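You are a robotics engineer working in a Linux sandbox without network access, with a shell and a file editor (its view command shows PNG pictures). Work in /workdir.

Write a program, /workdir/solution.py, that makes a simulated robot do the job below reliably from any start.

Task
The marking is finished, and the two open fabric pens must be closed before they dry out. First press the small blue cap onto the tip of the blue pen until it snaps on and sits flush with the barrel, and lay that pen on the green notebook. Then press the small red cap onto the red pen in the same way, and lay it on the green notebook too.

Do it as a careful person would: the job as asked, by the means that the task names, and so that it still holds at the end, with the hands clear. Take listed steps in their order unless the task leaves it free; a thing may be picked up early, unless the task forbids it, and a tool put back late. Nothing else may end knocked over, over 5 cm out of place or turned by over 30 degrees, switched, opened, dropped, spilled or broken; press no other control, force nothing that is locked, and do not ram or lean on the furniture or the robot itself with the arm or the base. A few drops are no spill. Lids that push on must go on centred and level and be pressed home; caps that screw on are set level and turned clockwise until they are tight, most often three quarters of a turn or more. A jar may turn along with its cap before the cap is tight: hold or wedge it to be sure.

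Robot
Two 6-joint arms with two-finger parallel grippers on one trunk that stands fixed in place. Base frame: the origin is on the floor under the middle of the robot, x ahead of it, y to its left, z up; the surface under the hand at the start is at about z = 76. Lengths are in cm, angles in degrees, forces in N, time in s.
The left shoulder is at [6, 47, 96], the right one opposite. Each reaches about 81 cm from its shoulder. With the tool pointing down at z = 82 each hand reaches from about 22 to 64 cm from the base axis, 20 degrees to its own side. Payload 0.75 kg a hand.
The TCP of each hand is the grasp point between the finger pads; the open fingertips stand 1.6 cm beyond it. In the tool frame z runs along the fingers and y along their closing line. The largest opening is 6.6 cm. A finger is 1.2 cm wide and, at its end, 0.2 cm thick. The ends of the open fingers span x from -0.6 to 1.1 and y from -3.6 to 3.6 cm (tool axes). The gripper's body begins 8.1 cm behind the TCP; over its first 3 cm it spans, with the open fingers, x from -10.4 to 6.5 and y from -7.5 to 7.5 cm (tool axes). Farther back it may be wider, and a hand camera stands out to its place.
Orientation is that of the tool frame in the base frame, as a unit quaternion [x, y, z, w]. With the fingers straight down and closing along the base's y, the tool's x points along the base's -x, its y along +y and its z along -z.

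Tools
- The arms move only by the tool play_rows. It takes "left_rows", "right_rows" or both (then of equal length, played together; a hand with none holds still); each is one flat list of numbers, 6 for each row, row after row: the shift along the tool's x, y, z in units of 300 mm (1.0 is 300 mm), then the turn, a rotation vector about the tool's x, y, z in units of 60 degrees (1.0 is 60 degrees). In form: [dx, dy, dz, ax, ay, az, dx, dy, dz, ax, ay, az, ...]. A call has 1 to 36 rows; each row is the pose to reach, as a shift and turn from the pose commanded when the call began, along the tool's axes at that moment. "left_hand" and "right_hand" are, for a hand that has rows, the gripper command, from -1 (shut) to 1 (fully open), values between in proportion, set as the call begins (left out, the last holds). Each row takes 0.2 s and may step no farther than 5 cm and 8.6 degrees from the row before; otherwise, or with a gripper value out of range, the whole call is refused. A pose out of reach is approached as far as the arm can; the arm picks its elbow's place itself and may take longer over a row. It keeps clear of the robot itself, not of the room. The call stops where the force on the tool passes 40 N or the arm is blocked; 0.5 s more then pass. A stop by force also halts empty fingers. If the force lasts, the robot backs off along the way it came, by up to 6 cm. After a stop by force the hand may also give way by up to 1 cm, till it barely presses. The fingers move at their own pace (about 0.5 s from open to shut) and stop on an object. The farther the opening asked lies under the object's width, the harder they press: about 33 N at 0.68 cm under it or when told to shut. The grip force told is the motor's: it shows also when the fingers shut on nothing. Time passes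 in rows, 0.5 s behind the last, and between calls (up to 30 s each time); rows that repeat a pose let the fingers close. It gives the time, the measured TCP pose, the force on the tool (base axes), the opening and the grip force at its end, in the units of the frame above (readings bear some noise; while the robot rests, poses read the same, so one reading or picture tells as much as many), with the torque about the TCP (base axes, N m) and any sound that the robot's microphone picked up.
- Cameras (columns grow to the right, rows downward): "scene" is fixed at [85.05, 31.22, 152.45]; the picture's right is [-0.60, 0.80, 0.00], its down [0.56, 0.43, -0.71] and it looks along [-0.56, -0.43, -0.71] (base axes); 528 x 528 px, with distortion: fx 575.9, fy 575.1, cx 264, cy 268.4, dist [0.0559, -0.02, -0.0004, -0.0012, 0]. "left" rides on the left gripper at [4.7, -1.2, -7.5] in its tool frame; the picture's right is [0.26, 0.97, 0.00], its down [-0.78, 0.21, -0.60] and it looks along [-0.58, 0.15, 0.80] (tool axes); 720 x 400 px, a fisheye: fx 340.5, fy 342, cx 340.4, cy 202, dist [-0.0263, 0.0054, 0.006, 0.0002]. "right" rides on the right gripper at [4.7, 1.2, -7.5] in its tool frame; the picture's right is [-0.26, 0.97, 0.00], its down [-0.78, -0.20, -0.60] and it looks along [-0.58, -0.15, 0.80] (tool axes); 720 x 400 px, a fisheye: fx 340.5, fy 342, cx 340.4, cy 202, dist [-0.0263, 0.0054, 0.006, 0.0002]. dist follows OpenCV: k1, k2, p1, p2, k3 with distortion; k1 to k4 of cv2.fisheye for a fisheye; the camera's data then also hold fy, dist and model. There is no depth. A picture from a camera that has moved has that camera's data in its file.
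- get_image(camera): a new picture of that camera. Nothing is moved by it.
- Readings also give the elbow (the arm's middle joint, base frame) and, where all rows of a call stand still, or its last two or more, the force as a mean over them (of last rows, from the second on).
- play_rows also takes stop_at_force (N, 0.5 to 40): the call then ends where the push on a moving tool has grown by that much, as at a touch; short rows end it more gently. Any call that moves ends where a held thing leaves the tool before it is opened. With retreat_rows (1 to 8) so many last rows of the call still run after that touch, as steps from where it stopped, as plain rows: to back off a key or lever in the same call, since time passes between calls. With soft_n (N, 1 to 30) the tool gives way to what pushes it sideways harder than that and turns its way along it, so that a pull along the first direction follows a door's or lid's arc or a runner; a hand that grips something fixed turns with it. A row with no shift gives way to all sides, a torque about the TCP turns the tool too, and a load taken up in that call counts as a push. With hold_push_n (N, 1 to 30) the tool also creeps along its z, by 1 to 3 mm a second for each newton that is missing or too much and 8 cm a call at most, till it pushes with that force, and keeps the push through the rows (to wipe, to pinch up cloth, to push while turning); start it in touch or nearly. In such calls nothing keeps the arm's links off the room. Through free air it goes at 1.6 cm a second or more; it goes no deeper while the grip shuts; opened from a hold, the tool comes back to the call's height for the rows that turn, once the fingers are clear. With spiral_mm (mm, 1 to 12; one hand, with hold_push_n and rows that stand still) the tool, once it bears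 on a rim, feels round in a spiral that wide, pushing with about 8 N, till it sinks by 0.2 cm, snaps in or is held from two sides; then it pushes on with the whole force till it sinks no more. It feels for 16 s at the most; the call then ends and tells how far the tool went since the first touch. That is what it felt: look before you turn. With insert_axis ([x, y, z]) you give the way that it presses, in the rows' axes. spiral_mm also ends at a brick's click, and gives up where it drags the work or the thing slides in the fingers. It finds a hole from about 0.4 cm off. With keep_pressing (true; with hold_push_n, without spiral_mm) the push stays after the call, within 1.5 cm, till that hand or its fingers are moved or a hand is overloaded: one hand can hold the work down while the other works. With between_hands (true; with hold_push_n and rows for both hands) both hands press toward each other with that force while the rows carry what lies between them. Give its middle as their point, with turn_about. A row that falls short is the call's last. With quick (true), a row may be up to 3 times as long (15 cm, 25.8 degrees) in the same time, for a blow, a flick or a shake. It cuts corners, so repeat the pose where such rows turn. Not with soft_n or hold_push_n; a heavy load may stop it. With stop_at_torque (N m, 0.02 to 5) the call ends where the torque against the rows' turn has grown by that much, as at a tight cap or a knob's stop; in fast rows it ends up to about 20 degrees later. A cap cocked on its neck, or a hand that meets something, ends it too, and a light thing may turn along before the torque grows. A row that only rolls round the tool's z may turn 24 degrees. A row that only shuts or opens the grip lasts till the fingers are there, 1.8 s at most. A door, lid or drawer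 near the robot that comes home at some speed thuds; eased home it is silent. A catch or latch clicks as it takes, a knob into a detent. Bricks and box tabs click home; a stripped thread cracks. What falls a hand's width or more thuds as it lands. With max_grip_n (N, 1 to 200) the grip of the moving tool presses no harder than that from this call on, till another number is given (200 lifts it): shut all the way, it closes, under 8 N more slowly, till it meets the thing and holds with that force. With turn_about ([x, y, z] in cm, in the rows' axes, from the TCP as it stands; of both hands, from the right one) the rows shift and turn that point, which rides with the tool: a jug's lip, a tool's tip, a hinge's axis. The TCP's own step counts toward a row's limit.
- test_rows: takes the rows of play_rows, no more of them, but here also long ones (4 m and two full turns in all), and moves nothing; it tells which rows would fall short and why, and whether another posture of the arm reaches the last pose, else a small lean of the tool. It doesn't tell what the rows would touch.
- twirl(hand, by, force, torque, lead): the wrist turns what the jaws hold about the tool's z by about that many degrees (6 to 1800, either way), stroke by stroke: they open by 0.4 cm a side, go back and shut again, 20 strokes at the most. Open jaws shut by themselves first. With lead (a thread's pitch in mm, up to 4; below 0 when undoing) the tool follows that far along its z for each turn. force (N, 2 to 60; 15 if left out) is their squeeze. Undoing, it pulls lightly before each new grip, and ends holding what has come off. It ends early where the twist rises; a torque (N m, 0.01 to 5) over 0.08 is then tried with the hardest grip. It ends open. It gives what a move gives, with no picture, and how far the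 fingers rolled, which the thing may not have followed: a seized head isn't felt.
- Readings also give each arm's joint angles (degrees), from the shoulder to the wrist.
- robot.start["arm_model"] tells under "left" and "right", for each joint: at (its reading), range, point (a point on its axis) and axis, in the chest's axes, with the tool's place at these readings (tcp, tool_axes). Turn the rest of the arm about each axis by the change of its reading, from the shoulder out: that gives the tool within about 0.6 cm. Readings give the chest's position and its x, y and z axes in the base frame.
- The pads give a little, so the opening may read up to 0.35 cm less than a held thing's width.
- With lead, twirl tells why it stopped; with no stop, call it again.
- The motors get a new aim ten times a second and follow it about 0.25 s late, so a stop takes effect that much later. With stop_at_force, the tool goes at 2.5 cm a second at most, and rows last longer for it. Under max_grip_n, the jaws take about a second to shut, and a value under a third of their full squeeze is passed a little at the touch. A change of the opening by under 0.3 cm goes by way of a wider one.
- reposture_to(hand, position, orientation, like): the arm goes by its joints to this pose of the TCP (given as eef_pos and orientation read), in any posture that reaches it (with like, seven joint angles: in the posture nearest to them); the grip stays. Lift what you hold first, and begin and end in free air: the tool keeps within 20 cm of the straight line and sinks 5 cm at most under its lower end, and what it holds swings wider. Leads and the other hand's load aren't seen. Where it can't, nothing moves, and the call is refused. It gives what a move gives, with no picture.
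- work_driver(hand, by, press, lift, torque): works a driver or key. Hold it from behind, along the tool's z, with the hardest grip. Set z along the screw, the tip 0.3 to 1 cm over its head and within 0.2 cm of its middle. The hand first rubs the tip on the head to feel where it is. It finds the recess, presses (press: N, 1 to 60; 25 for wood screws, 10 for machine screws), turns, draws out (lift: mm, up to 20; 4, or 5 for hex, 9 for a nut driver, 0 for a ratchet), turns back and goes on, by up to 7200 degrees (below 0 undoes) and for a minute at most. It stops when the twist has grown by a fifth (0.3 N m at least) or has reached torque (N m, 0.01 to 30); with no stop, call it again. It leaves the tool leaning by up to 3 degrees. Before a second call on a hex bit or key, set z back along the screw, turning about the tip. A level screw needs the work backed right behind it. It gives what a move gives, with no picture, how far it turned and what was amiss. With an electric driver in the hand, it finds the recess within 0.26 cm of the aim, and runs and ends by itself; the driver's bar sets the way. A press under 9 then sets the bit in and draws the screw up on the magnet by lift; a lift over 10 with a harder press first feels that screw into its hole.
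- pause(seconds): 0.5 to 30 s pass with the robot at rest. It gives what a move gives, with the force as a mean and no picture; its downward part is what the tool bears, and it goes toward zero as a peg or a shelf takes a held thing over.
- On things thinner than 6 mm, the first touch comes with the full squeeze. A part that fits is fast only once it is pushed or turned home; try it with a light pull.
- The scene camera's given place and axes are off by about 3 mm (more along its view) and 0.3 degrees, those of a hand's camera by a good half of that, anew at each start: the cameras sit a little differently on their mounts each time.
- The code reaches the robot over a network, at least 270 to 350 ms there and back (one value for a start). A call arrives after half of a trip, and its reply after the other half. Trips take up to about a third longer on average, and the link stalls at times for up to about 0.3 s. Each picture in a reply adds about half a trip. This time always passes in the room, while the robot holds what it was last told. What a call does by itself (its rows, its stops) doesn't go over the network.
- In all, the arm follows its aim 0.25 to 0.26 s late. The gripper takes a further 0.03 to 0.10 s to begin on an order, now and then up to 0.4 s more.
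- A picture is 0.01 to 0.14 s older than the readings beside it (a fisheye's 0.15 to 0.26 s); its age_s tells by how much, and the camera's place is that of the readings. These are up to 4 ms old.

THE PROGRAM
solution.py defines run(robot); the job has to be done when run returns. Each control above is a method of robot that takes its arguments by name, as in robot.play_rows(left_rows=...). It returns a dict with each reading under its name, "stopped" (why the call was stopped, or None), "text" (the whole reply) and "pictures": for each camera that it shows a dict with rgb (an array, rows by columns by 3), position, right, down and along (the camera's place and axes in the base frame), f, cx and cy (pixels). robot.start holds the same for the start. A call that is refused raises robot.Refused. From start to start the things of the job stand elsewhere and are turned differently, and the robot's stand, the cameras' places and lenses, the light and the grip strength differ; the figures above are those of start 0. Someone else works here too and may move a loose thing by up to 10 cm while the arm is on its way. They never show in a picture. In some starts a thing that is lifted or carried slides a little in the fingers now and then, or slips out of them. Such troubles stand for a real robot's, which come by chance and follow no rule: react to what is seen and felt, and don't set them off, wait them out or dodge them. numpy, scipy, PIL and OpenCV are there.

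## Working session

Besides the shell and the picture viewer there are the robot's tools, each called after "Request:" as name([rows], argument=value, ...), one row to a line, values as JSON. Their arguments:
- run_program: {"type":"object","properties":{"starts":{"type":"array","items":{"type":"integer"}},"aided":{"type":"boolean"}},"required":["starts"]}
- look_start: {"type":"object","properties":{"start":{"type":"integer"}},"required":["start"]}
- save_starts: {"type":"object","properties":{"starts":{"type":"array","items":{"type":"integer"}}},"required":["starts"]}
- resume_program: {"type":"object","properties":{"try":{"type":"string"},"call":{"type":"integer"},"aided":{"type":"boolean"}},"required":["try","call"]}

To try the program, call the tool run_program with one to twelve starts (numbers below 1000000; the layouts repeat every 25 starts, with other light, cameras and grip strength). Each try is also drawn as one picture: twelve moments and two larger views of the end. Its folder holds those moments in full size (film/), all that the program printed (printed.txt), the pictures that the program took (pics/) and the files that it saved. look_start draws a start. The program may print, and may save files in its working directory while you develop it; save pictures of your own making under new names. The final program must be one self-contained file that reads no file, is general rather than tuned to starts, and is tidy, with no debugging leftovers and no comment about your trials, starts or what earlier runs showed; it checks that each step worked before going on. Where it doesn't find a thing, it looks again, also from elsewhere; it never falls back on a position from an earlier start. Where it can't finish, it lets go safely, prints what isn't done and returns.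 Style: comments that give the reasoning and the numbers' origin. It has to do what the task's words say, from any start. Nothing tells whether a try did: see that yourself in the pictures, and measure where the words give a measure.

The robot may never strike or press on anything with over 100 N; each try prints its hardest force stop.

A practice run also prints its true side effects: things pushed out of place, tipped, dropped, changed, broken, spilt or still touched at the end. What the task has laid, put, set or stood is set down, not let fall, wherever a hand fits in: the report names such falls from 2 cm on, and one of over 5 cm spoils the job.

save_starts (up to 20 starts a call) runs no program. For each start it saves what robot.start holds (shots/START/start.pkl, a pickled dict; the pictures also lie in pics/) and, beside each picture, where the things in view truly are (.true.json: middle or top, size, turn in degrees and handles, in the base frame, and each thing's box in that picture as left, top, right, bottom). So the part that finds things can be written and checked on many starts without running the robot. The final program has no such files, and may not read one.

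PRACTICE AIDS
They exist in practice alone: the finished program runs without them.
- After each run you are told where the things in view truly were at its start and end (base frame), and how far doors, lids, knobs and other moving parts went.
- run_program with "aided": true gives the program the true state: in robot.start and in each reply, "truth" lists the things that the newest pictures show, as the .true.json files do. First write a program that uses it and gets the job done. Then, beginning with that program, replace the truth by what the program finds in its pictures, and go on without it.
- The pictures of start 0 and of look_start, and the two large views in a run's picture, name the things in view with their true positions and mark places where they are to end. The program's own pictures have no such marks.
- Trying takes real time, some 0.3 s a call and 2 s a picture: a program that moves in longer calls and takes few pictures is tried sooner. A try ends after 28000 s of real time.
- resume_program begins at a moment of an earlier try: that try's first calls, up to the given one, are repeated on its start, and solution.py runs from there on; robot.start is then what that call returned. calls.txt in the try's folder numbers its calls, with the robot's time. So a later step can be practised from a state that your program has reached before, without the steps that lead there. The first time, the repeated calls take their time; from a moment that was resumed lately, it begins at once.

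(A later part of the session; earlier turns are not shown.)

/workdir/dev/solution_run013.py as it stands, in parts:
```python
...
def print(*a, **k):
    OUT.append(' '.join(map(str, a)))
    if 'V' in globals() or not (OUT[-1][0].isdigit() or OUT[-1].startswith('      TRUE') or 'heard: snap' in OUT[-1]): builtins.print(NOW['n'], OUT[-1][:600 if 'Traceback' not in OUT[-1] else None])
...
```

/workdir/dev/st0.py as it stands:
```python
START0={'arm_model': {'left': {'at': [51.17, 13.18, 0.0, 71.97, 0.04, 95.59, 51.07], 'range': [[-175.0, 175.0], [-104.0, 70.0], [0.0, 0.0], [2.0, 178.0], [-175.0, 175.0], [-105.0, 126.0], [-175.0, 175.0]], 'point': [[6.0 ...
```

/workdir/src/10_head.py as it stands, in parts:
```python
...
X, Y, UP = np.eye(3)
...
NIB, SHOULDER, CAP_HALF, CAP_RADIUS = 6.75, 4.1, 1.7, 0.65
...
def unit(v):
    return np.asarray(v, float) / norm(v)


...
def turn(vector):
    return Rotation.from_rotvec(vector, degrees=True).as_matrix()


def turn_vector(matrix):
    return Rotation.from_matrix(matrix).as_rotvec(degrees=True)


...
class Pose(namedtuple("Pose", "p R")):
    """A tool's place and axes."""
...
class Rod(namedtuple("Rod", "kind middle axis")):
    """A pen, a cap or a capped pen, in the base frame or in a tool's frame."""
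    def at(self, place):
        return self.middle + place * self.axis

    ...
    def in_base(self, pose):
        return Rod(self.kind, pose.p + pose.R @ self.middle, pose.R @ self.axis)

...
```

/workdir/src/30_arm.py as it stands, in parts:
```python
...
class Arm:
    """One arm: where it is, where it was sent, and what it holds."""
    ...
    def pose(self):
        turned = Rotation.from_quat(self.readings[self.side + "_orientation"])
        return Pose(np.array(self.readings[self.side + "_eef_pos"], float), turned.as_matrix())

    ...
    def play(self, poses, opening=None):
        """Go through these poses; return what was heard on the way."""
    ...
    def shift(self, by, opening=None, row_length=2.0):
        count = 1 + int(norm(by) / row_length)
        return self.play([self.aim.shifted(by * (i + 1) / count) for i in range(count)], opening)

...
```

```bash
cd /workdir && python3 dev/press.py '01[0-3]*' 2>&1 | cut -c1-230; python3 dev/press.py '009*' | cut -c1-230
```

```text
010_3 52      4.73/1.3 H [-0.6 -0.3 -0.6] [0.7 0.5 0.2] P [ 0.4  0.6 -5.7] [0.6 0.3 1.1] F 0.3 10.8 0.88 32.6 [-0. -0.02 -0. ] gap 0.49 ang [0.81 0.58 0.05]
010_3 82      4.77/1.0 H [-0.6 -0.3 -0.4] [0.8 0.3 0.2] P [ 0.5  0.6 -5.7] [-0.   0.4  0.7] F 0.8 10.3 0.88 32.9 [0.05 0.02 0. ] gap 0.72 ang [-0.19 0.23 0.01]
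010_3 137      5.05/2.6 H [-0.7 -0.1 -1.7] [0.6 1.7 0.3] P [ 0.5  0.8 -7. ] [-0.1  0.4  1.5] F -3.9 10.9 0.88 33.1 [-0.05 0.05 0.01] gap 0.33 ang [0.79 0.37 0.02]
010_3 172      4.87/1.0 H [-0.8 -0.3 -0.4] [0.8 0.5 0.4] P [ 0.3  0.8 -5.8] [0.3 0.4 1. ] F 0.6 10.4 0.88 33.3 [0.03 0.11 0.01] gap 0.63 ang [-0.96 -0.68 -0.07]
010_3 225      3.74/7.2 H [-0.1  0.6 -4. ] [-0.3  4.2 -0.3] P [ 0.9  1.1 -8.3] [0.1 1.3 4.4] F -12.5 29.7 0.91 32.8 [-0.16 0.01 0.01] gap 0.57 ang [1.65 2.73 0.03]
010_3 259      4.70/1.0 H [-0.7 -0.3 -0.5] [0.9 0.5 0.2] P [ 0.4  0.7 -5.9] [0.3 0.4 1.1] F -0.1 10.9 0.88 33.0 [ 0.07 -0.01 -0. ] gap 0.79 ang [0.77 0.38 0.03]
010_4 60 snap 2.08/1.3 H [ 0.1  0.1 -1. ] [-0.1  1.2 -0.1] P [ 0.5 -0.5 -4.1] [-0.5  0.5  0.2] F -1.4 9.3 0.9 27.7 [0.07 0. 0.01] gap 1.11 ang [-0.47 0.42 -0.18]
010_4 172 snap 2.23/3.0 H [ 0.4  0.3 -1.5] [-0.5  1.5 -0.2] P [ 0.6 -0.  -4.4] [-0.2  1.1  1.4] F -3.4 15.5 0.9 27.8 [ 0.05 -0.04 0.01] gap 0.74 ang [0.91 0.29 0.08]
010_6 56 snap 2.55/2.3 H [ 0.   0.1 -1.4] [-0.2  1.5 -0.2] P [ 0.1 -0.1 -4.5] [-0.   0.6  1.2] F -2.4 12.8 0.92 24.3 [-0.02 -0.05 0. ] gap 0.61 ang [ 0.74 1.68 -0.09]
010_6 162 snap 2.66/1.5 H [ 0.   0.1 -1.2] [-0.2  1.3 -0.1] P [ 0.1 -0.2 -4.7] [-0.3  0.5  0.6] F -3.0 12.2 0.92 23.7 [0.13 0.01 0.01] gap 0.82 ang [ 0.27 0.41 -0.02]
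010_7 55 snap 2.46/2.3 H [ 0.4  0.2 -1.2] [-0.7  1.1 -0. ] P [ 0.6  0.2 -4.4] [-0.   0.3  1.2] F -2.4 13.5 0.93 25.6 [-0.07 0.07 -0. ] gap 0.75 ang [0.18 1.38 0.07]
010_7 147 snap 2.42/2.6 H [ 0.5  0.3 -1.5] [-0.5  1.4 -0.3] P [ 0.6  0.4 -4.9] [0.  0.3 1.2] F -2.8 14.6 0.93 26.3 [-0.03 0.1 0.01] gap 0.97 ang [0.56 0.57 0.08]
011_10 44      -0.79/1.5 H [-0.   0.1 -0.8] [-0.1  0.8  0.2] P [ 0.2 -0.  -1.3] [-0.3  0.9  1. ] F -4.9 14.1 0.9 24.5 [ 0.08 -0.11 0.02] gap 1.25 ang [ 0.85 1.2 -0.11]
011_10 61      -0.98/2.0 H [-0.   0.1 -1.2] [0.1 1.1 0.1] P [ 0.2 -0.1 -1.2] [-0.3  0.8  1. ] F -3.9 14.2 0.9 25.1 [ 0. -0.16 0.03] gap 1.00 ang [-0.37 0.59 -0.13]
011_10 82      -1.04/1.7 H [-0.   0.1 -1. ] [-0.   0.9  0.1] P [ 0.1 -0.1 -1.3] [-0.2  0.8  0.9] F -3.2 13.2 0.9 24.5 [ 0.05 -0.14 0.02] gap 1.39 ang [ 0.59 1.48 -0.2 ]
011_10 102      -0.96/2.0 H [-0.1  0.  -1.2] [0.1 1.1 0.6] P [ 0.  -0.2 -1.2] [-0.4  0.7  1.1] F -4.1 12.6 0.9 24.4 [ 0.07 -0.06 0.01] gap 0.97 ang [ 0.95 1.55 -0.2 ]
011_10 126      -1.20/1.8 H [-0.   0.2 -1.5] [ 0.3  1.4 -0.1] P [ 0.2 -0.1 -1.7] [-0.   0.4  0.4] F -5.6 16.3 0.9 25.0 [0.06 0.03 0. ] gap 1.37 ang [-0.8 0.1 -0.09]
011_10 151      -1.28/1.5 H [-0.   0.2 -0.9] [-0.1  0.9  0.2] P [ 0.1  0.  -0.8] [-0.4  0.6  1. ] F -7.5 19.2 0.9 25.5 [0.13 0.02 0.01] gap 1.26 ang [-2.63 0.1 -0.3 ]
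011_10 174      -1.37/1.7 H [-0.   0.1 -0.9] [0.  0.9 0. ] P [ 0.2 -0.1 -1.2] [-0.3  1.   0.9] F -5.7 17.0 0.9 25.6 [ 0.07 -0.13 0.02] gap 1.68 ang [ 0.47 2.11 -0.32]
011_10 200      -1.10/2.0 H [-0.1  0.1 -1.1] [0.  1.1 0.5] P [ 0.1 -0.1 -1. ] [-0.4  1.   1.4] F -6.2 16.9 0.9 24.9 [-0.02 -0. -0. ] gap 1.13 ang [-0.13 0.47 -0.08]
011_2 47 snap 2.40/1.8 H [ 0.   0.1 -1.6] [-0.1  1.7 -0. ] P [-0.  -0.3 -4.8] [-0.3  0.2  0.3] F -4.3 13.6 0.89 32.5 [ 0.04 0.03 -0. ] gap 0.84 ang [ 0.96 0.75 -0.07]
011_2 143 snap 2.12/2.1 H [ 0.2  0.2 -1.5] [-0.2  1.6 -0. ] P [ 0.1 -0.4 -4.9] [-0.   0.4  0.6] F -3.4 13.5 0.89 33.1 [ 0.08 0.05 -0. ] gap 1.26 ang [ 0.74 0.77 -0.07]
011_3 46 snap 2.15/1.8 H [ 0.   0.1 -1.5] [-0.1  1.6 -0.1] P [ 0.  -0.3 -4.8] [ 0.4 -0.   0.3] F -3.1 14.4 0.88 33.0 [-0.08 0.11 0. ] gap 1.09 ang [ 1.41 2.38 -0.16]
011_3 137 snap 2.27/1.6 H [-0.   0.1 -1.5] [-0.   1.4 -0.1] P [ 0.2 -0.4 -4.8] [ 0.2 -0.2  0.1] F -4.4 13.4 0.88 33.2 [-0.11 0.06 -0. ] gap 1.13 ang [-0.15 0. 0. ]
011_8 55 snap 1.87/3.0 H [ 0.3  0.2 -1.5] [-0.4  1.7 -0.3] P [ 0.5 -0.  -4.5] [-0.4  1.1  1.5] F -3.3 15.3 0.9 24.3 [-0.07 -0.05 -0.01] gap 1.12 ang [0.84 0.53 0.08]
011_9 55 snap 2.15/2.3 H [ 0.2  0.2 -1.5] [-0.4  1.6 -0.2] P [ 0.3 -0.2 -4.6] [0.  0.4 1.2] F -4.8 14.4 0.92 20.9 [ 0.04 0.09 -0. ] gap 1.05 ang [ 0.98 1.59 -0.08]
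011_9 169 snap 2.20/2.1 H [ 0.1  0.1 -1.4] [-0.2  1.4 -0.1] P [ 0.1 -0.2 -4.8] [-0.3  0.5  0.7] F -3.1 12.7 0.92 21.3 [ 0.12 -0.04 0.01] gap 1.23 ang [0.15 0.01 0.01]
012_10 53 snap 2.10/1.7 H [ 0.   0.2 -1.6] [-0.1  1.8  0.1] P [ 0.4 -0.6 -4.7] [-0.3  0.3  0.3] F -5.0 13.8 0.9 24.7 [-0.01 0.01 -0. ] gap 1.16 ang [-1.92 0.06 -0.23]
012_10 186      -0.26/1.6 H [ 0.   0.1 -1.3] [-0.2  1.3 -0.2] P [ 0.2 -0.1 -2.2] [-0.1  0.2  0.5] F -3.4 13.1 0.9 24.8 [ 0.04 -0.06 0.01] gap 1.19 ang [-1.92 -0.01 -0.15]
012_10 210      -0.32/2.0 H [-0.   0.1 -1.4] [-0.1  1.4 -0. ] P [ 0.2 -0.  -2.4] [-0.2  0.3  0.8] F -3.5 13.5 0.9 25.5 [-0.01 -0.07 0. ] gap 1.36 ang [ 0.27 0.79 -0.06]
012_10 233      -0.28/1.7 H [ 0.   0.1 -1.4] [-0.1  1.5 -0.1] P [ 0.2  0.  -2.2] [-0.1  0.3  0.6] F -4.3 13.4 0.9 24.5 [ 0.11 -0.12 0.02] gap 1.04 ang [-2.21 0.15 -0.18]
012_10 258      -0.29/1.9 H [-0.   0.1 -1.4] [-0.   1.5  0.1] P [ 0.2 -0.2 -2.4] [-0.   0.4  0.8] F -3.4 13.8 0.9 25.7 [ 0.07 -0.09 0.01] gap 1.35 ang [-0.07 0.15 -0.02]
012_10 281      -0.32/1.7 H [ 0.   0.1 -1.4] [ 0.   1.6 -0.2] P [ 0.2 -0.1 -2.2] [-0.   0.2  0.5] F -4.6 14.3 0.9 25.1 [ 0.02 -0.03 0. ] gap 1.12 ang [-0.48 1.19 -0.14]
012_11 59 snap 2.13/2.7 H [ 0.8  0.6 -1.5] [-1.   1.7 -0.5] P [ 0.9  0.8 -4.8] [0.2 0.3 1.3] F -4.7 16.2 0.9 28.8 [-0.02 0.14 0.02] gap 1.21 ang [1.02 0.84 0.24]
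012_13 60 snap 2.03/2.6 H [ 0.2  0.2 -1.3] [-0.2  1.4 -0. ] P [ 0.1  0.  -4.7] [-0.1  0.6  1.2] F -3.6 13.6 0.88 31.7 [ 0.06 -0.03 0. ] gap 1.42 ang [0.75 0.6 0.01]
012_14 54 snap 2.21/5.8 H [-0.1  0.4 -3.9] [-0.   4.3  0.1] P [ 0.1 -0.4 -7.1] [-0.6  1.4  2.3] F -12.8 26.4 0.9 30.7 [-0.01 0.05 -0.01] gap 1.03 ang [-0.9 -1.97 0.25]
012_8 60 snap 1.96/3.4 H [ 0.4  0.3 -1.5] [-0.6  1.7 -0.3] P [ 0.5  0.  -4.6] [-0.4  1.2  1.9] F -3.5 15.0 0.9 24.2 [0.12 0.05 0.01] gap 1.15 ang [-0.6 -0.48 -0.06]
013_11 54 snap 2.29/2.9 H [ 0.7  0.5 -2. ] [-0.3  1.8 -0.3] P [ 0.8  0.7 -5.6] [0.  0.6 1.2] F -5.5 16.7 0.9 29.1 [-0.01 0.01 -0. ] gap 1.32 ang [ 0.39 -0.33 0. ]
013_11 151 snap 2.38/2.0 H [ 0.4  0.3 -1.4] [-0.7  1.5 -0.3] P [ 0.3  0.1 -5.5] [0.1 0.2 0.7] F -4.3 15.1 0.9 28.4 [0.11 0.13 0.01] gap 1.62 ang [-0.24 -0.47 -0.02]
013_12 66 snap 2.62/6.0 H [ 0.1  0.5 -3.6] [-0.   3.9 -0.1] P [ 0.3 -0.3 -7. ] [-0.3  1.7  3. ] F -10.4 24.9 0.9 24.8 [ 0.03 0.14 -0.02] gap 0.92 ang [-0.91 2.31 -0.33]
013_12 173 snap 2.45/4.6 H [ 0.   0.4 -2.9] [-0.3  3.2 -0.1] P [ 0.2 -0.3 -6.3] [-0.3  1.2  2.4] F -8.8 21.5 0.9 23.3 [-0.02 0.13 -0.01] gap 0.99 ang [-0.42 1.71 -0.21]
013_13 65 snap 2.52/5.1 H [ 0.5  0.6 -3.2] [-0.7  3.5 -0.1] P [ 0.7  0.1 -7.1] [-0.3  1.8  2.4] F -9.0 24.6 0.88 32.0 [ 0.06 -0.1 0.01] gap 1.38 ang [-0.01 0.39 -0.04]
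013_13 157 snap 2.79/3.1 H [ 0.4  0.4 -2.3] [-0.5  2.3 -0.2] P [ 0.3  0.4 -6.2] [0.3 0.3 0.8] F -5.1 18.0 0.88 31.6 [0.05 0.02 0. ] gap 1.12 ang [ 2.37 3.64 -0.01]
013_14 70      4.72/8.6 H [ 0.1  1.  -5.8] [-0.5  6.4 -0.3] P [  0.7  -0.8 -11.5] [-0.2  2.7  3.9] F -16.5 34.7 0.9 31.2 [ 0.05 0.08 -0.01] gap 1.16 ang [-0.23 -0.39 0.06]
013_14 188 snap 2.62/6.7 H [ 0.   0.6 -4.1] [-0.1  4.5  0.1] P [ 0.1  0.  -7.9] [-0.2  2.   3.5] F -4.5 27.9 0.89 31.3 [ 0. 0.02 -0. ] gap 1.21 ang [ 1.21 1. -0.11]
013_14 299 snap 2.28/6.3 H [ 0.2  0.6 -3.8] [-0.3  4.1  0.3] P [ 0.3 -0.2 -7.4] [-0.6  2.4  3.5] F -10.9 28.3 0.89 31.1 [-0.06 -0.07 0.01] gap 1.41 ang [ 1.95 1.43 -0.2 ]
013_15 57 snap 3.15/2.2 H [ 0.1  0.2 -1.6] [-0.2  1.8  0. ] P [ 0.  -0.2 -5.9] [-0.1  0.7  0.8] F -4.1 16.0 0.93 21.0 [ 0.08 0.04 -0. ] gap 1.12 ang [-1.23 -1.01 0.05]
013_15 149 snap 2.35/3.8 H [ 0.1  0.3 -2.4] [-0.5  2.4 -0. ] P [ 0.3 -0.2 -5.6] [-0.2  0.9  1.8] F -7.0 18.7 0.93 20.9 [-0.07 0.12 -0.01] gap 0.90 ang [-0.49 0.52 -0.05]
013_16 59 snap 2.63/3.5 H [ 0.1  0.3 -2.2] [-0.2  2.3 -0.2] P [ 0.2 -0.2 -6.1] [-0.3  1.   1.7] F -6.3 17.1 0.92 23.9 [ 0.08 0.14 -0.01] gap 1.37 ang [-1.65 -1.77 0.09]
013_16 156 snap 1.94/2.1 H [ 0.1  0.2 -1.4] [-0.2  1.5 -0.1] P [ 0.1 -0.3 -4.8] [-0.2  0.3  0.7] F -3.5 14.6 0.92 24.7 [-0.04 -0. 0. ] gap 1.47 ang [-0.22 -0.49 0.04]
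013_17 69 snap 3.00/7.6 H [ 0.5  1.1 -5.1] [-0.9  5.6 -0.5] P [ 0.7  1.1 -9. ] [0.  1.5 3.5] F -15.2 32.2 0.91 32.8 [0.1 0.08 0. ] gap 0.88 ang [-1.95 1.21 -0.03]
013_17 164 snap 2.43/2.3 H [ 0.3  0.3 -1.4] [-0.5  1.3 -0.3] P [ 0.3  0.3 -5.2] [0.  0.3 0.8] F -4.0 14.2 0.88 32.9 [-0. 0. 0.] gap 1.29 ang [0.56 0.01 0.01]
013_5 131 snap 2.34/1.7 H [ 0.3  0.2 -1.1] [-0.5  1.1 -0.1] P [-0.   0.3 -4.9] [0.4 0.3 0.8] F 0.1 13.0 0.69 32.8 [-0.04 0.08 0.01] gap 1.43 ang [-1.58 -1.53 -0.05]
013_5 261 snap 2.81/5.2 H [ 0.5  0.6 -3.2] [-0.8  3.5 -0.5] P [ 0.4  0.4 -7.5] [-0.1  1.1  2.7] F -3.2 22.7 0.89 33.2 [ 0.03 -0.02 -0. ] gap 1.53 ang [ 1.49 2.34 -0.07]
013_8 60 snap 2.14/2.4 H [ 0.5  0.3 -1.6] [-0.6  1.7 -0.5] P [ 0.7  0.  -5.2] [0.1 0.3 0.7] F -3.0 16.0 0.9 23.7 [ 0.01 0.06 -0. ] gap 1.47 ang [-0.18 -0.73 0.01]
013_8 160 snap 2.31/2.6 H [ 0.5  0.4 -1.6] [-0.6  1.7 -0.2] P [ 0.7 -0.1 -5. ] [-0.3  0.9  1. ] F -3.4 15.2 0.9 24.0 [-0.01 0.1 -0.01] gap 1.10 ang [-0.77 -0.99 -0.04]
```

```bash
cd /workdir && python3 dev/press.py '013_start14' v 2>&1 | cut -c1-170 | head -70
```

```text
013_14 42      -0.76/0.1 H [-0.  0.  0.] [ 0.  -0.1  0. ] P [ 0.   0.  -0.4] [-0.   0.1  0. ] F 4.5 7.5 0.89 30.7 
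013_14 43      -0.16/-0.0 H [-0.  0. -0.] [0. 0. 0.] P [-0.  -0.1 -1. ] [-0.1 -0.  -0.1] F 5.3 7.8 0.89 30.9 
013_14 44      0.35/-0.0 H [-0.  0. -0.] [ 0.1 -0.1 -0. ] P [ 0.  -0.2 -1.5] [-0.2  0.1 -0. ] F 3.7 6.4 0.89 31.0 
013_14 45      0.75/0.1 H [-0.  0. -0.] [0. 0. 0.] P [ 0.  -0.3 -1.9] [ 0.  0. -0.] F 4.6 7.3 0.89 31.0 
013_14 46      1.25/0.1 H [-0.   0.  -0.1] [0. 0. 0.] P [ 0.  -0.4 -2.4] [ 0.  0. -0.] F 3.7 7.9 0.89 30.7 
013_14 47      1.72/0.1 H [ 0. -0. -0.] [-0.1  0.  -0.1] P [ 0.  -0.5 -2.9] [-0.   0.1  0. ] F 4.0 7.3 0.89 30.8 
013_14 48      2.05/0.3 H [ 0.1  0.  -0.1] [-0.1  0.  -0.1] P [ 0.1 -0.5 -3.3] [-0.   0.2  0.1] F 2.8 8.6 0.89 30.8 
013_14 49      2.08/0.8 H [ 0.1  0.1 -0.5] [-0.   0.4 -0.1] P [ 0.1 -0.5 -3.7] [-0.2  0.2  0.2] F 0.8 10.2 0.89 30.8 
013_14 50      2.10/1.2 H [ 0.1  0.1 -0.8] [-0.2  0.7 -0.1] P [ 0.1 -0.5 -4. ] [-0.3  0.4  0.5] F -1.1 12.0 0.89 31.5 
013_14 51      2.13/1.7 H [ 0.   0.1 -1.2] [-0.2  1.1 -0.2] P [ 0.1 -0.6 -4.4] [-0.2  0.4  0.6] F -1.5 12.7 0.89 31.1 
013_14 52      2.15/2.2 H [ 0.1  0.1 -1.5] [-0.2  1.6 -0.1] P [ 0.1 -0.6 -4.8] [-0.3  0.6  0.9] F -3.9 15.7 0.89 31.2 
013_14 53      2.24/2.6 H [ 0.1  0.2 -1.8] [-0.2  1.9 -0.1] P [ 0.1 -0.6 -5.1] [-0.3  0.7  0.9] F -5.1 15.9 0.89 31.4 
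013_14 54      2.24/3.1 H [ 0.   0.2 -2.2] [-0.2  2.3 -0.1] P [ 0.1 -0.6 -5.5] [-0.4  0.8  1.3] F -4.7 16.4 0.89 30.7 
013_14 55      2.29/3.5 H [ 0.   0.3 -2.5] [-0.3  2.7 -0.1] P [ 0.1 -0.6 -5.9] [-0.4  1.   1.4] F -7.1 19.2 0.89 31.4 
013_14 56      2.28/4.1 H [ 0.1  0.3 -2.8] [-0.3  2.9 -0. ] P [ 0.1 -0.6 -6.2] [-0.5  1.2  1.6] F -8.2 21.3 0.89 30.8 
013_14 57      2.29/4.6 H [ 0.1  0.4 -3.1] [-0.2  3.4 -0.1] P [ 0.1 -0.6 -6.5] [-0.5  1.3  1.8] F -9.0 22.5 0.89 31.3 
013_14 58      2.33/5.0 H [ 0.1  0.4 -3.4] [-0.4  3.6 -0.1] P [ 0.2 -0.6 -6.8] [-0.5  1.5  2.1] F -9.9 24.1 0.89 30.6 
013_14 59      2.34/5.5 H [ 0.1  0.5 -3.7] [-0.4  4.  -0.1] P [ 0.2 -0.6 -7.1] [-0.5  1.7  2.4] F -11.1 26.6 0.9 31.4 
013_14 60      2.36/6.0 H [ 0.1  0.5 -4. ] [-0.3  4.5 -0. ] P [ 0.2 -0.5 -7.4] [-0.5  1.8  2.6] F -12.5 27.7 0.9 30.8 
013_14 61      2.44/6.4 H [ 0.1  0.6 -4.2] [-0.4  4.6 -0.1] P [ 0.3 -0.5 -7.7] [-0.5  2.   2.9] F -13.2 29.2 0.9 31.2 
013_14 62      2.45/6.9 H [ 0.1  0.6 -4.5] [-0.5  4.9 -0. ] P [ 0.3 -0.5 -8. ] [-0.5  2.2  3.2] F -14.8 30.0 0.9 30.8 
013_14 63      2.50/7.3 H [ 0.1  0.7 -4.8] [-0.4  5.4 -0.1] P [ 0.3 -0.5 -8.3] [-0.5  2.3  3.5] F -14.5 30.9 0.9 30.4 
013_14 64      2.57/7.8 H [ 0.1  0.8 -5.1] [-0.5  5.5 -0.1] P [ 0.4 -0.6 -8.6] [-0.3  2.6  3.7] F -15.8 32.5 0.9 30.9 
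013_14 65      2.74/8.1 H [ 0.   0.8 -5.3] [-0.5  5.8 -0.2] P [ 0.5 -0.7 -9. ] [-0.3  2.6  3.8] F -17.2 34.4 0.9 30.7 
013_14 66      2.99/8.3 H [ 0.1  0.8 -5.5] [-0.6  5.9 -0.3] P [ 0.6 -0.7 -9.4] [-0.2  2.6  3.9] F -16.5 34.0 0.9 30.9 
013_14 67      3.46/8.4 H [ 0.1  0.9 -5.6] [-0.5  6.1 -0.3] P [  0.6  -0.7 -10. ] [-0.2  2.6  3.9] F -15.6 34.9 0.9 30.9 
013_14 68      3.92/8.4 H [ 0.1  0.9 -5.7] [-0.6  6.2 -0.3] P [  0.6  -0.8 -10.5] [-0.2  2.7  3.9] F -17.8 33.8 0.9 31.3 
013_14 69      4.30/8.5 H [ 0.1  1.  -5.7] [-0.6  6.3 -0.3] P [  0.7  -0.8 -11. ] [-0.2  2.6  3.8] F -16.4 34.7 0.89 30.6 
013_14 70      4.72/8.6 H [ 0.1  1.  -5.8] [-0.5  6.4 -0.3] P [  0.7  -0.8 -11.5] [-0.2  2.7  3.9] F -16.5 34.7 0.9 31.2 
013_14 168      -0.77/0.1 H [ 0. -0. -0.] [0. 0. 0.] P [ 0.   0.  -0.5] [-0.1  0.1  0.1] F 2.4 7.1 0.89 30.7 
013_14 169      -0.31/0.1 H [-0. -0. -0.] [0. 0. 0.] P [-0.  -0.1 -1. ] [-0.1  0.1 -0. ] F 3.9 7.8 0.89 30.7 
013_14 170      0.19/0.1 H [-0.  -0.  -0.1] [0. 0. 0.] P [-0.1 -0.1 -1.5] [-0.1  0.1 -0. ] F 2.8 6.6 0.89 31.4 
013_14 171      0.57/0.2 H [-0.  -0.  -0.1] [-0.1  0.   0.1] P [-0.1 -0.1 -1.9] [-0.1  0.1  0.1] F 3.8 6.0 0.89 30.5 
013_14 172      0.99/0.3 H [-0.  -0.  -0.1] [ 0.   0.1 -0. ] P [-0.1 -0.1 -2.3] [-0.2  0.1  0.2] F 2.6 7.0 0.89 30.6 
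013_14 173      1.46/0.3 H [-0.  -0.  -0.1] [ 0.   0.1 -0. ] P [-0.1 -0.2 -2.8] [-0.1  0.2  0.3] F 2.6 7.2 0.89 31.0 
013_14 174      1.86/0.4 H [-0.  -0.  -0.1] [ 0.   0.1 -0. ] P [-0.1 -0.2 -3.2] [-0.1  0.2  0.5] F 3.1 6.8 0.89 31.1 
013_14 175      2.28/0.5 H [ 0.  -0.  -0.1] [-0.1  0.   0.1] P [-0.2 -0.2 -3.6] [-0.2  0.3  0.3] F 3.5 7.2 0.89 30.3 
013_14 176      2.36/0.9 H [ 0.   0.  -0.4] [-0.1  0.3 -0.1] P [-0.2 -0.3 -4. ] [-0.1  0.3  0.6] F 0.6 9.8 0.89 30.8 
013_14 177      2.38/1.4 H [ 0.   0.1 -0.7] [ 0.   0.7 -0. ] P [-0.1 -0.2 -4.3] [-0.1  0.4  0.8] F 0.4 11.0 0.89 30.9 
013_14 178      2.43/1.9 H [ 0.1  0.1 -1. ] [-0.1  0.9 -0. ] P [-0.1 -0.2 -4.6] [-0.1  0.7  1.2] F -0.1 14.0 0.89 30.4 
013_14 179      2.46/2.3 H [ 0.   0.1 -1.3] [-0.1  1.3 -0. ] P [-0.1 -0.2 -5. ] [-0.3  0.8  1.3] F 0.8 14.2 0.89 31.2 
013_14 180      2.47/2.8 H [ 0.1  0.2 -1.6] [-0.1  1.8  0. ] P [-0.1 -0.2 -5.3] [-0.3  0.9  1.6] F -0.8 16.2 0.89 31.3 
013_14 181      2.51/3.3 H [ 0.1  0.2 -1.9] [-0.1  1.9 -0. ] P [-0.1 -0.2 -5.6] [-0.3  1.   1.7] F -0.2 17.4 0.89 30.8 
013_14 182      2.51/3.8 H [ 0.1  0.2 -2.3] [-0.1  2.4  0.1] P [-0.1 -0.2 -6. ] [-0.3  1.1  2. ] F -0.6 19.5 0.89 31.2 
013_14 183      2.53/4.3 H [ 0.1  0.3 -2.6] [-0.1  2.8  0.1] P [-0.1 -0.2 -6.4] [-0.3  1.2  2.2] F -1.0 20.9 0.89 30.6 
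013_14 184      2.55/4.7 H [ 0.1  0.4 -2.9] [-0.1  3.1  0.1] P [-0.1 -0.2 -6.6] [-0.3  1.3  2.4] F -3.0 23.0 0.89 30.6 
013_14 185      2.56/5.2 H [ 0.1  0.4 -3.2] [-0.1  3.5  0. ] P [-0.1 -0.1 -7. ] [-0.3  1.6  2.7] F -3.6 24.1 0.89 31.2 
013_14 186      2.58/5.7 H [ 0.1  0.5 -3.5] [-0.1  3.9  0. ] P [-0.  -0.1 -7.3] [-0.2  1.7  3. ] F -5.0 25.6 0.89 30.8 
013_14 187      2.64/6.2 H [ 0.1  0.5 -3.8] [-0.2  4.2  0.1] P [-0.  -0.1 -7.6] [-0.3  1.8  3.2] F -5.6 26.8 0.89 31.1 
013_14 188 snap 2.62/6.7 H [ 0.   0.6 -4.1] [-0.1  4.5  0.1] P [ 0.1  0.  -7.9] [-0.2  2.   3.5] F -4.5 27.9 0.89 31.3 
013_14 189      2.64/7.2 H [ 0.   0.7 -4.5] [-0.3  4.9  0.1] P [ 0.1  0.1 -8.3] [-0.4  2.2  3.7] F -6.9 29.8 0.89 30.6 
013_14 190      2.55/7.7 H [-0.5 -0.1 -1.3] [0.6 0.9 0.5] P [-0.5 -0.3 -5.1] [ 0.2  0.  -1.4] F -0.3 -13.2 0.89 31.2 
013_14 280      -0.95/0.0 H [-0. -0. -0.] [-0.   0.1 -0. ] P [-0.  -0.  -0.5] [-0.  0. -0.] F 2.9 6.6 0.89 31.4 
013_14 281      -0.48/0.1 H [-0. -0. -0.] [-0.1  0.1  0. ] P [ 0.  -0.1 -1. ] [-0.   0.1  0.1] F 3.5 5.4 0.89 30.5 
013_14 282      -0.07/0.2 H [-0. -0. -0.] [-0.   0.1 -0. ] P [ 0.  -0.2 -1.4] [-0.   0.1  0.2] F 3.4 7.9 0.89 30.7 
013_14 283      0.33/0.3 H [ 0.   0.  -0.1] [-0.   0.1 -0. ] P [-0.  -0.2 -1.8] [-0.   0.1  0.2] F 1.4 6.3 0.89 31.1 
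013_14 284      0.81/0.3 H [ 0.1  0.  -0.1] [-0.3  0.1 -0. ] P [ 0.  -0.4 -2.3] [-0.   0.2  0.3] F 1.5 7.7 0.89 31.1 
013_14 285      1.18/0.4 H [ 0.1  0.1 -0.1] [-0.2  0.1 -0.1] P [-0.1 -0.4 -2.7] [-0.2  0.3  0.3] F 1.8 7.4 0.89 31.1 
013_14 286      1.55/0.5 H [ 0.1  0.1 -0.1] [-0.2  0.1 -0.1] P [ 0.  -0.4 -3. ] [-0.2  0.3  0.5] F 2.1 9.2 0.89 31.2 
013_14 287      1.81/0.8 H [ 0.2  0.1 -0.2] [-0.3  0.2 -0.1] P [-0.  -0.4 -3.4] [-0.2  0.4  0.6] F 0.7 10.3 0.89 31.5 
013_14 288      1.93/1.2 H [ 0.2  0.1 -0.5] [-0.2  0.5  0.2] P [ 0.  -0.4 -3.8] [-0.2  0.7  0.9] F 0.7 10.9 0.89 30.9 
013_14 289      1.97/1.6 H [ 0.2  0.2 -0.8] [0.  0.9 0.4] P [-0.  -0.4 -4.2] [-0.3  0.8  1. ] F -0.9 13.7 0.89 31.5 
013_14 290      1.95/2.1 H [ 0.2  0.2 -1.1] [-0.   1.1  0.4] P [-0.  -0.4 -4.4] [-0.4  0.9  1.3] F -2.0 14.9 0.89 31.2 
013_14 291      2.05/2.5 H [ 0.3  0.3 -1.4] [-0.1  1.4  0.4] P [ 0.  -0.4 -4.8] [-0.4  1.1  1.5] F -3.2 16.3 0.89 30.1 
013_14 292      2.11/3.0 H [ 0.3  0.3 -1.7] [-0.2  1.8  0.4] P [ 0.1 -0.4 -5.2] [-0.4  1.1  1.6] F -5.4 17.7 0.89 31.1 
013_14 293      2.14/3.5 H [ 0.2  0.3 -2.1] [-0.1  2.1  0.4] P [ 0.1 -0.4 -5.6] [-0.5  1.3  1.8] F -5.9 18.7 0.89 30.8 
013_14 294      2.12/4.0 H [ 0.2  0.4 -2.4] [-0.2  2.4  0.4] P [ 0.1 -0.3 -5.8] [-0.4  1.5  2.1] F -6.5 20.4 0.89 31.5 
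013_14 295      2.16/4.4 H [ 0.2  0.4 -2.6] [-0.2  2.8  0.4] P [ 0.1 -0.3 -6.1] [-0.6  1.6  2.4] F -7.0 21.6 0.89 30.6 
013_14 296      2.19/4.9 H [ 0.2  0.4 -2.9] [-0.2  3.2  0.4] P [ 0.2 -0.3 -6.5] [-0.6  1.9  2.7] F -9.2 23.4 0.89 31.3 
013_14 297      2.21/5.4 H [ 0.2  0.5 -3.2] [-0.2  3.5  0.4] P [ 0.2 -0.3 -6.8] [-0.5  2.   3. ] F -10.1 24.3 0.89 31.3 
```

```bash
cd /workdir && grep -n "paired\| press \|held_match" runs/013_start14/trace.txt | cut -c1-330 | head -8; grep -n " press " runs/013_start{12,13,17,5}/trace.txt | cut -c1-200; grep "paired" runs/013_start{12,13,17,5}/trace.txt | cut -c1-50; sed -n 36,46p runs/013_start14/calls.txt | cut -c1-200; cat dev/st0.py | cut -c1-200
```

```text
14:20 31s held_match view20 pen[2.03 0.   0.27][-1.    0.    0.02] -> [pen[ 2.16 -0.03  0.33][-1.    0.01  0.02] a1.00 f0.97 c87.2, False] gain 1.2
23:31 53s held_match view31 pen[2.03 0.   0.27][-1.    0.    0.02] -> [pen[ 2.24 -0.1   0.46][-1.    0.    0.02] a1.00 f0.87 c85.5, False] gain 1.5
24:32 53s held_match view32 cap[0.31 0.   1.43][-0.02  0.   -1.  ] -> [cap[ 0.35 -0.04  1.52][-0.02  0.   -1.  ] a0.86 f0.89 c66.3, False] gain 0.0
27:35 56s paired_match 1.40 -> [ 0.72  0.26  1.11 -0.07  0.13  0.  ] a0.95 f0.68 a0.82 f0.93 OFF [ 0.59  0.6  -0.04] gap 2.11 ang [ 3.67 -8.9   0.65]
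30:38 61s paired_match 0.40 -> [ 0.42  0.18  1.37 -0.04  0.18  0.  ] a0.99 f0.64 a0.98 f0.91 OFF [ 0.06  0.16 -0.03] gap 0.83 ang [-1.14 -1.58  0.21]
33:41 66s paired_match 0.40 -> [ 0.41  0.18  1.38 -0.04  0.18  0.  ] a0.99 f0.62 a0.98 f0.90 OFF [ 0.05  0.08 -0.01] gap 1.16 ang [-0.23 -0.39  0.06]
34:70 97s press  left right [-0.03  0.17  0.98] 1.16 RAISED Setback('the cap did not snap on')
37:73 102s held_match view73 pen[2.03 0.   0.27][-1.    0.    0.02] -> [pen[ 3.3  -0.09  0.1 ][-0.99 -0.01  0.17] a1.00 f0.84 c73.1, True] gain 16.0
runs/013_start12/trace.txt:36:68 104s press  left right [-0.01  0.11  0.99] 0.92 -> True 
runs/013_start12/trace.txt:92:175 277s press  left right [-0.01  0.1   0.99] 0.99 -> True 
runs/013_start13/trace.txt:36:67 100s press  left right [-0.07  0.1   0.99] 1.38 -> True 
runs/013_start13/trace.txt:88:159 249s press  left right [-0.   -0.04  1.  ] 1.12 -> True 
runs/013_start17/trace.txt:35:71 117s press  left right [-0.01 -0.04  1.  ] 0.88 -> True 
runs/013_start17/trace.txt:88:166 274s press  left right [-0.02 -0.02  1.  ] 1.29 -> True 
runs/013_start5/trace.txt:90:133 223s press  left right [ 0.05 -0.06  1.  ] 1.43 -> True 
runs/013_start5/trace.txt:166:263 437s press  left right [ 0.02 -0.01  1.  ] 1.53 -> True 
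runs/013_start12/trace.txt:38 63s paired_match 1.4
runs/013_start12/trace.txt:41 68s paired_match 1.4
runs/013_start12/trace.txt:47 80s paired_match 0.4
runs/013_start12/trace.txt:148 238s paired_match 1
runs/013_start12/trace.txt:151 244s paired_match 1
runs/013_start12/trace.txt:157 255s paired_match 0
runs/013_start13/trace.txt:38 61s paired_match 1.4
runs/013_start13/trace.txt:42 68s paired_match 0.4
runs/013_start13/trace.txt:47 77s paired_match 0.4
runs/013_start13/trace.txt:139 222s paired_match 1
runs/013_start13/trace.txt:143 230s paired_match 0
runs/013_start17/trace.txt:40 76s paired_match 1.4
runs/013_start17/trace.txt:46 88s paired_match 0.4
runs/013_start17/trace.txt:146 245s paired_match 1
runs/013_start17/trace.txt:152 257s paired_match 0
runs/013_start5/trace.txt:104 180s paired_match 1.
runs/013_start5/trace.txt:107 185s paired_match 1.
runs/013_start5/trace.txt:112 194s paired_match 0.
runs/013_start5/trace.txt:116 200s paired_match 0.
runs/013_start5/trace.txt:120 207s paired_match 0.
runs/013_start5/trace.txt:226 384s paired_match 1.
runs/013_start5/trace.txt:229 390s paired_match 1.
runs/013_start5/trace.txt:235 401s paired_match 0.
runs/013_start5/trace.txt:238 406s paired_match 0.
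runs/013_start5/trace.txt:242 412s paired_match 0.
36 61.3 s play_rows
37 61.6 s get_image
38 62.0 s get_image
39 65.6 s play_rows
40 65.9 s get_image
41 66.4 s get_image
42 68.6 s play_rows
43 69.6 s play_rows
44 70.6 s play_rows
45 71.7 s play_rows
46 72.7 s play_rows
START0={'arm_model': {'left': {'at': [51.17, 13.18, 0.0, 71.97, 0.04, 95.59, 51.07], 'range': [[-175.0, 175.0], [-104.0, 70.0], [0.0, 0.0], [2.0, 178.0], [-175.0, 175.0], [-105.0, 126.0], [-175.0, 175
```

```bash
cd /workdir && cat > dev/e6.py <<'EOF'
np.set_printoptions(precision=1, suppress=True)
class Wrap:
    def __init__(s, r): s.r=r; s.start=dict(r.start); s.start.update(r.pause(seconds=0.5)); s.start['arm_model']=START0['arm_model']
    def __getattr__(s, n): return getattr(s.r, n)
def run(robot):
    robot=Wrap(robot); rd=dict(robot.start)
    H,P=[Arm(robot,rd,s) for s in ('left','right')]
    axis=unit(AXIS); H0,P0=H.pose,P.pose; A0=P.aim
    cap=Rod('cap',np.array([0.35,0,1.5]),-UP)
    st={'pushed':0.0}
    def show(tag,heard):
        adv=((P0.p-H0.p)-(P.pose.p-H.pose.p))@axis
        rel=turn_vector(H0.R.T@(P.pose.R@P0.R.T)@(H.pose.R@H0.R.T).T@H0.R)
        print(tag,heard,f"{adv-GAP:.2f}/{st['pushed']-adv:.1f}",'H',H.pose.p-H0.p,'rel',rel,'F',rd['left_force'],rd['right_force'],rd['left_grip_width'],rd['right_grip_width'])
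        return st['pushed']-adv
    lead=0
    while lead<6:
        h=P.shift(-0.5*axis); st['pushed']+=0.5; lead=show('push',h)
        if 'snap' in h: return
        if lead>2.2:
            a=P.aim; m=cap.in_base(a).at(-CAP_HALF+0.7)
            def about(v): T=turn(v); return Pose(m+T@(a.p-m),T@a.R)
            if MODE=='twist': seqs=[[about(t*axis) for t in s] for s in ((6,12),(6,0,-6,-12),(-6,0))]
            if MODE=='rock':
                u,w=H0.R[:,1],H0.R[:,2]
                seqs=[[about(3*v)] for v in (u,w,-u,-w,0*u)]
            for s in seqs:
                h=P.play(s); show('  '+MODE,h)
                if 'snap' in h: return
EOF
cat > dev/exp.sh <<'EOF'
#!/bin/sh
# exp.sh file "settings": experiment program for resume_program
cd /workdir && cat src/10_head.py src/20_vision.py src/30_arm.py src/40_job.py dev/st0.py > solution.py && echo "" >> solution.py && echo "$2" >> solution.py && cat $1 >> solution.py
EOF
chmod +x dev/exp.sh; dev/exp.sh dev/e6.py "AXIS=[-0.03,0.17,0.98]; GAP=1.16; MODE='twist'"; python3 -m py_compile solution.py
```

```text
(no output)
```

Request:
resume_program(try="013_start14", call=41)

```text
start 14: the program ran to its end; ended at 107 s after 34 calls; force stops 0; side effects: blue pen is still touched; blue pen/cap is still touched; picture: runs/014_start14/film.png
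truly, at the start (base frame, cm): blue fabric pen middle [41.3, 13.7, 76.5], turned -3.0 degrees; notebook middle [50.1, -14.4, 76.7], turned 94.0 degrees; red fabric pen middle [33.3, 13.7, 76.5], turned -3.0 degrees; pen cap middle [31.0, -7.0, 77.7], turned -90.0 degrees; pen cap middle [37.0, -7.0, 77.7], turned -90.0 degrees; pattern weight middle [59.0, 23.5, 77.5], turned -90.0 degrees
truly, at the end (base frame, cm): blue fabric pen middle [34.0, -17.9, 87.5], turned -68.0 degrees; notebook middle [50.1, -14.4, 76.7], turned 94.0 degrees; red fabric pen middle [33.3, 13.7, 76.5], turned -3.0 degrees; pen cap middle [34.3, -17.7, 93.2], turned -104.0 degrees; pen cap middle [31.0, -7.0, 77.7], turned -90.0 degrees; pocket welt piece middle [67.0, -12.0, 76.1], its own corners [[58.0, -7.0, 76.0], [58.0, -17.0, 76.0], [76.0, -17.0, 76.1], [76.0, -7.0, 76.0]], 100% lying open
.8 H [ 0.   0.1 -1.2] rel [-0.  -0.7  1. ] F [0.0, 0.2, -1.2] [2.6, 5.7, 13.9] 0.89 1.17
push  2.06/2.3 H [ 0.   0.2 -1.6] rel [-0.2 -1.   1.2] F [1.2, -0.6, -3.0] [3.3, 8.1, 16.2] 0.89 1.17
  twist  2.15/2.2 H [ 0.   0.2 -1.7] rel [-11.8  -0.5  -0.6] F [-0.1, -0.7, -3.4] [-3.5, -0.9, 7.4] 0.89 1.17
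  twist  2.12/2.2 H [ 0.1  0.2 -1.7] rel [11.9 -1.1  2.3] F [0.5, -0.4, -3.0] [-0.1, 2.3, 9.1] 0.89 1.17
  twist  2.14/2.2 H [-0.   0.2 -1.8] rel [ 0.1 -1.2  1. ] F [2.1, -1.3, -3.4] [0.5, 6.1, 11.9] 0.89 1.17
push  2.16/2.7 H [ 0.   0.2 -1.9] rel [ 0.1 -1.3  1. ] F [1.8, -2.5, -4.6] [2.8, 9.0, 15.7] 0.89 1.17
  twist  2.16/2.7 H [ 0.   0.2 -2. ] rel [-11.3  -0.8  -0.4] F [0.8, -0.8, -4.9] [-3.0, 1.0, 13.2] 0.9 1.17
  twist  2.12/2.7 H [ 0.1  0.3 -2.1] rel [11.9 -1.3  2.5] F [0.3, 0.1, -3.6] [2.0, 5.0, 11.5] 0.9 1.17
  twist  2.17/2.7 H [-0.   0.3 -2.1] rel [ 0.5 -1.3  1.1] F [0.7, 0.2, -3.2] [-1.9, 2.1, 10.3] 0.9 1.17
push  2.19/3.2 H [ 0.   0.3 -2.4] rel [ 0.2 -1.4  1.1] F [1.8, -1.4, -5.6] [4.4, 9.7, 18.3] 0.9 1.17
  twist  2.20/3.1 H [ 0.   0.3 -2.4] rel [-11.5  -1.1  -0.2] F [1.4, -0.6, -5.5] [-0.2, 4.6, 13.6] 0.9 1.17
  twist  2.17/3.2 H [ 0.   0.3 -2.5] rel [11.6 -1.8  2.6] F [1.2, -0.9, -5.2] [-1.5, 2.1, 10.4] 0.9 1.17
  twist  2.18/3.2 H [-0.   0.3 -2.5] rel [ 0.4 -1.6  1.3] F [-0.3, -0.5, -5.4] [-4.5, -0.1, 9.2] 0.9 1.17
push  2.18/3.7 H [ 0.   0.3 -2.6] rel [ 0.4 -1.7  1.3] F [1.4, -0.2, -7.3] [2.2, 8.1, 19.6] 0.9 1.17
  twist  2.19/3.6 H [ 0.   0.3 -2.7] rel [-11.4  -1.4   0.2] F [1.5, 0.8, -6.5] [2.6, 8.4, 17.1] 0.9 1.17
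  twist  2.19/3.6 H [ 0.1  0.4 -2.8] rel [11.8 -1.9  2.6] F [0.1, -0.5, -6.3] [3.7, 9.6, 16.4] 0.9 1.17
  twist  2.23/3.6 H [-0.   0.4 -2.8] rel [ 0.2 -2.1  1.3] F [-0.4, 0.5, -5.7] [0.6, 6.9, 15.9] 0.9 1.17
push  2.18/4.2 H [ 0.   0.4 -3.1] rel [ 0.1 -2.2  1.6] F [1.0, -0.9, -8.4] [2.9, 10.8, 20.3] 0.9 1.17
  twist  2.20/4.1 H [-0.   0.4 -3.1] rel [-11.6  -1.9   0.4] F [0.6, 0.5, -6.1] [-3.3, 2.7, 14.9] 0.9 1.17
  twist  2.25/4.1 H [ 0.   0.5 -3.1] rel [11.6 -2.1  2.7] F [0.2, -1.0, -7.2] [2.7, 7.9, 17.0] 0.89 1.17
  twist  2.25/4.1 H [-0.1  0.4 -3.2] rel [ 0.2 -2.2  1.4] F [0.8, -0.2, -7.1] [-0.8, 3.8, 15.3] 0.89 1.17
push  2.26/4.6 H [ 0.   0.5 -3.3] rel [ 0.2 -2.2  1.7] F [1.8, 0.9, -8.9] [0.9, 9.1, 22.3] 0.89 1.17
  twist  2.25/4.6 H [ 0.   0.5 -3.4] rel [-11.4  -1.7   0.6] F [0.6, 0.2, -8.3] [-0.8, 5.3, 17.5] 0.89 1.17
  twist snap 2.27/4.6 H [ 0.   0.5 -3.5] rel [11.7 -2.2  2.9] F [1.1, 0.9, -7.8] [0.1, 4.9, 16.3] 0.89 1.17
```

```bash
cd /workdir && dev/exp.sh dev/e6.py "AXIS=[-0.03,0.17,0.98]; GAP=1.16; MODE='rock'"; python3 -m py_compile solution.py
```

```text
(no output)
```

Request:
resume_program(try="013_start14", call=41)

```text
start 14: the program ran to its end; ended at 84 s after 17 calls; force stops 0; side effects: blue pen is still touched; blue pen/cap is still touched; picture: runs/015_start14/film.png
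truly, at the start (base frame, cm): blue fabric pen middle [41.3, 13.7, 76.5], turned -3.0 degrees; notebook middle [50.1, -14.4, 76.7], turned 94.0 degrees; red fabric pen middle [33.3, 13.7, 76.5], turned -3.0 degrees; pen cap middle [31.0, -7.0, 77.7], turned -90.0 degrees; pen cap middle [37.0, -7.0, 77.7], turned -90.0 degrees; pattern weight middle [59.0, 23.5, 77.5], turned -90.0 degrees
truly, at the end (base frame, cm): blue fabric pen middle [34.0, -18.2, 88.8], turned -71.0 degrees; notebook middle [50.1, -14.4, 76.7], turned 94.0 degrees; red fabric pen middle [33.3, 13.7, 76.5], turned -3.0 degrees; pen cap middle [34.2, -17.7, 94.5], turned -95.0 degrees; pen cap middle [31.0, -7.0, 77.7], turned -90.0 degrees; pocket welt piece middle [67.0, -12.0, 76.1], its own corners [[58.0, -7.0, 76.0], [58.0, -17.0, 76.0], [76.0, -17.0, 76.1], [76.0, -7.0, 76.0]], 100% lying open
push  -0.91/0.3 H [-0.  0. -0.] rel [-0.   0.1  0.2] F [-1.6, 7.7, 4.2] [1.3, 2.3, 7.3] 0.89 1.17
push  -0.37/0.2 H [-0. -0. -0.] rel [-0.   0.1  0.2] F [-2.7, 6.9, 4.4] [2.6, 3.6, 7.1] 0.89 1.17
push  0.12/0.2 H [-0. -0. -0.] rel [-0.   0.1  0.2] F [-2.2, 5.3, 4.0] [2.0, 2.4, 8.0] 0.89 1.17
push  0.64/0.2 H [-0. -0. -0.] rel [0.1 0.2 0.2] F [-2.7, 6.7, 3.8] [2.3, 4.0, 8.2] 0.89 1.17
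push  1.12/0.2 H [ 0.  0. -0.] rel [-0.  -0.   0.1] F [-2.6, 6.4, 2.8] [1.6, 4.0, 7.0] 0.89 1.17
push  1.57/0.3 H [ 0.   0.  -0.1] rel [0.1 0.1 0.2] F [-2.3, 4.6, 4.1] [0.7, 2.7, 7.2] 0.89 1.17
push  1.93/0.4 H [ 0.1  0.1 -0.1] rel [0.1 0.2 0.3] F [-1.5, 5.0, 3.0] [1.1, 1.3, 8.8] 0.89 1.17
push  1.96/0.9 H [ 0.   0.1 -0.5] rel [-0.1 -0.2  0.6] F [-1.6, 2.8, 0.9] [2.4, 5.0, 10.9] 0.89 1.17
push  1.98/1.4 H [ 0.1  0.1 -0.8] rel [-0.1 -0.3  0.8] F [-0.8, 2.9, -0.8] [1.6, 3.8, 12.0] 0.89 1.17
push  2.00/1.8 H [ 0.1  0.2 -1.2] rel [ 0.  -0.5  0.9] F [0.4, 0.7, -2.2] [3.1, 6.1, 14.7] 0.89 1.17
push  2.06/2.3 H [ 0.1  0.2 -1.6] rel [-0.2 -1.   1.2] F [0.4, -1.2, -3.7] [2.8, 7.2, 15.1] 0.89 1.17
  rock  2.21/2.1 H [ 0.1  0.2 -2.1] rel [0.3 0.9 0.2] F [2.5, -2.1, -4.2] [7.7, 12.4, 12.5] 0.89 1.17
  rock  2.09/2.3 H [ 0.1  0.3 -2.2] rel [ 0.3 -1.5  3. ] F [1.6, -1.4, -5.9] [8.7, 13.4, 13.9] 0.89 1.17
  rock  2.10/2.2 H [-0.2  0.2 -2.2] rel [ 0.  -3.9  0.4] F [1.3, -1.4, -3.3] [-9.5, -8.4, 0.7] 0.89 1.17
  rock  2.17/2.2 H [-0.2  0.1 -2.2] rel [-0.4 -1.8 -2.7] F [0.2, -1.9, -2.7] [-12.3, -9.9, -1.7] 0.89 1.17
  rock snap 2.16/2.2 H [ 0.   0.3 -2.2] rel [-0.3 -1.4 -0.3] F [2.0, -1.8, -4.8] [8.8, 13.1, 13.9] 0.89 1.17
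```

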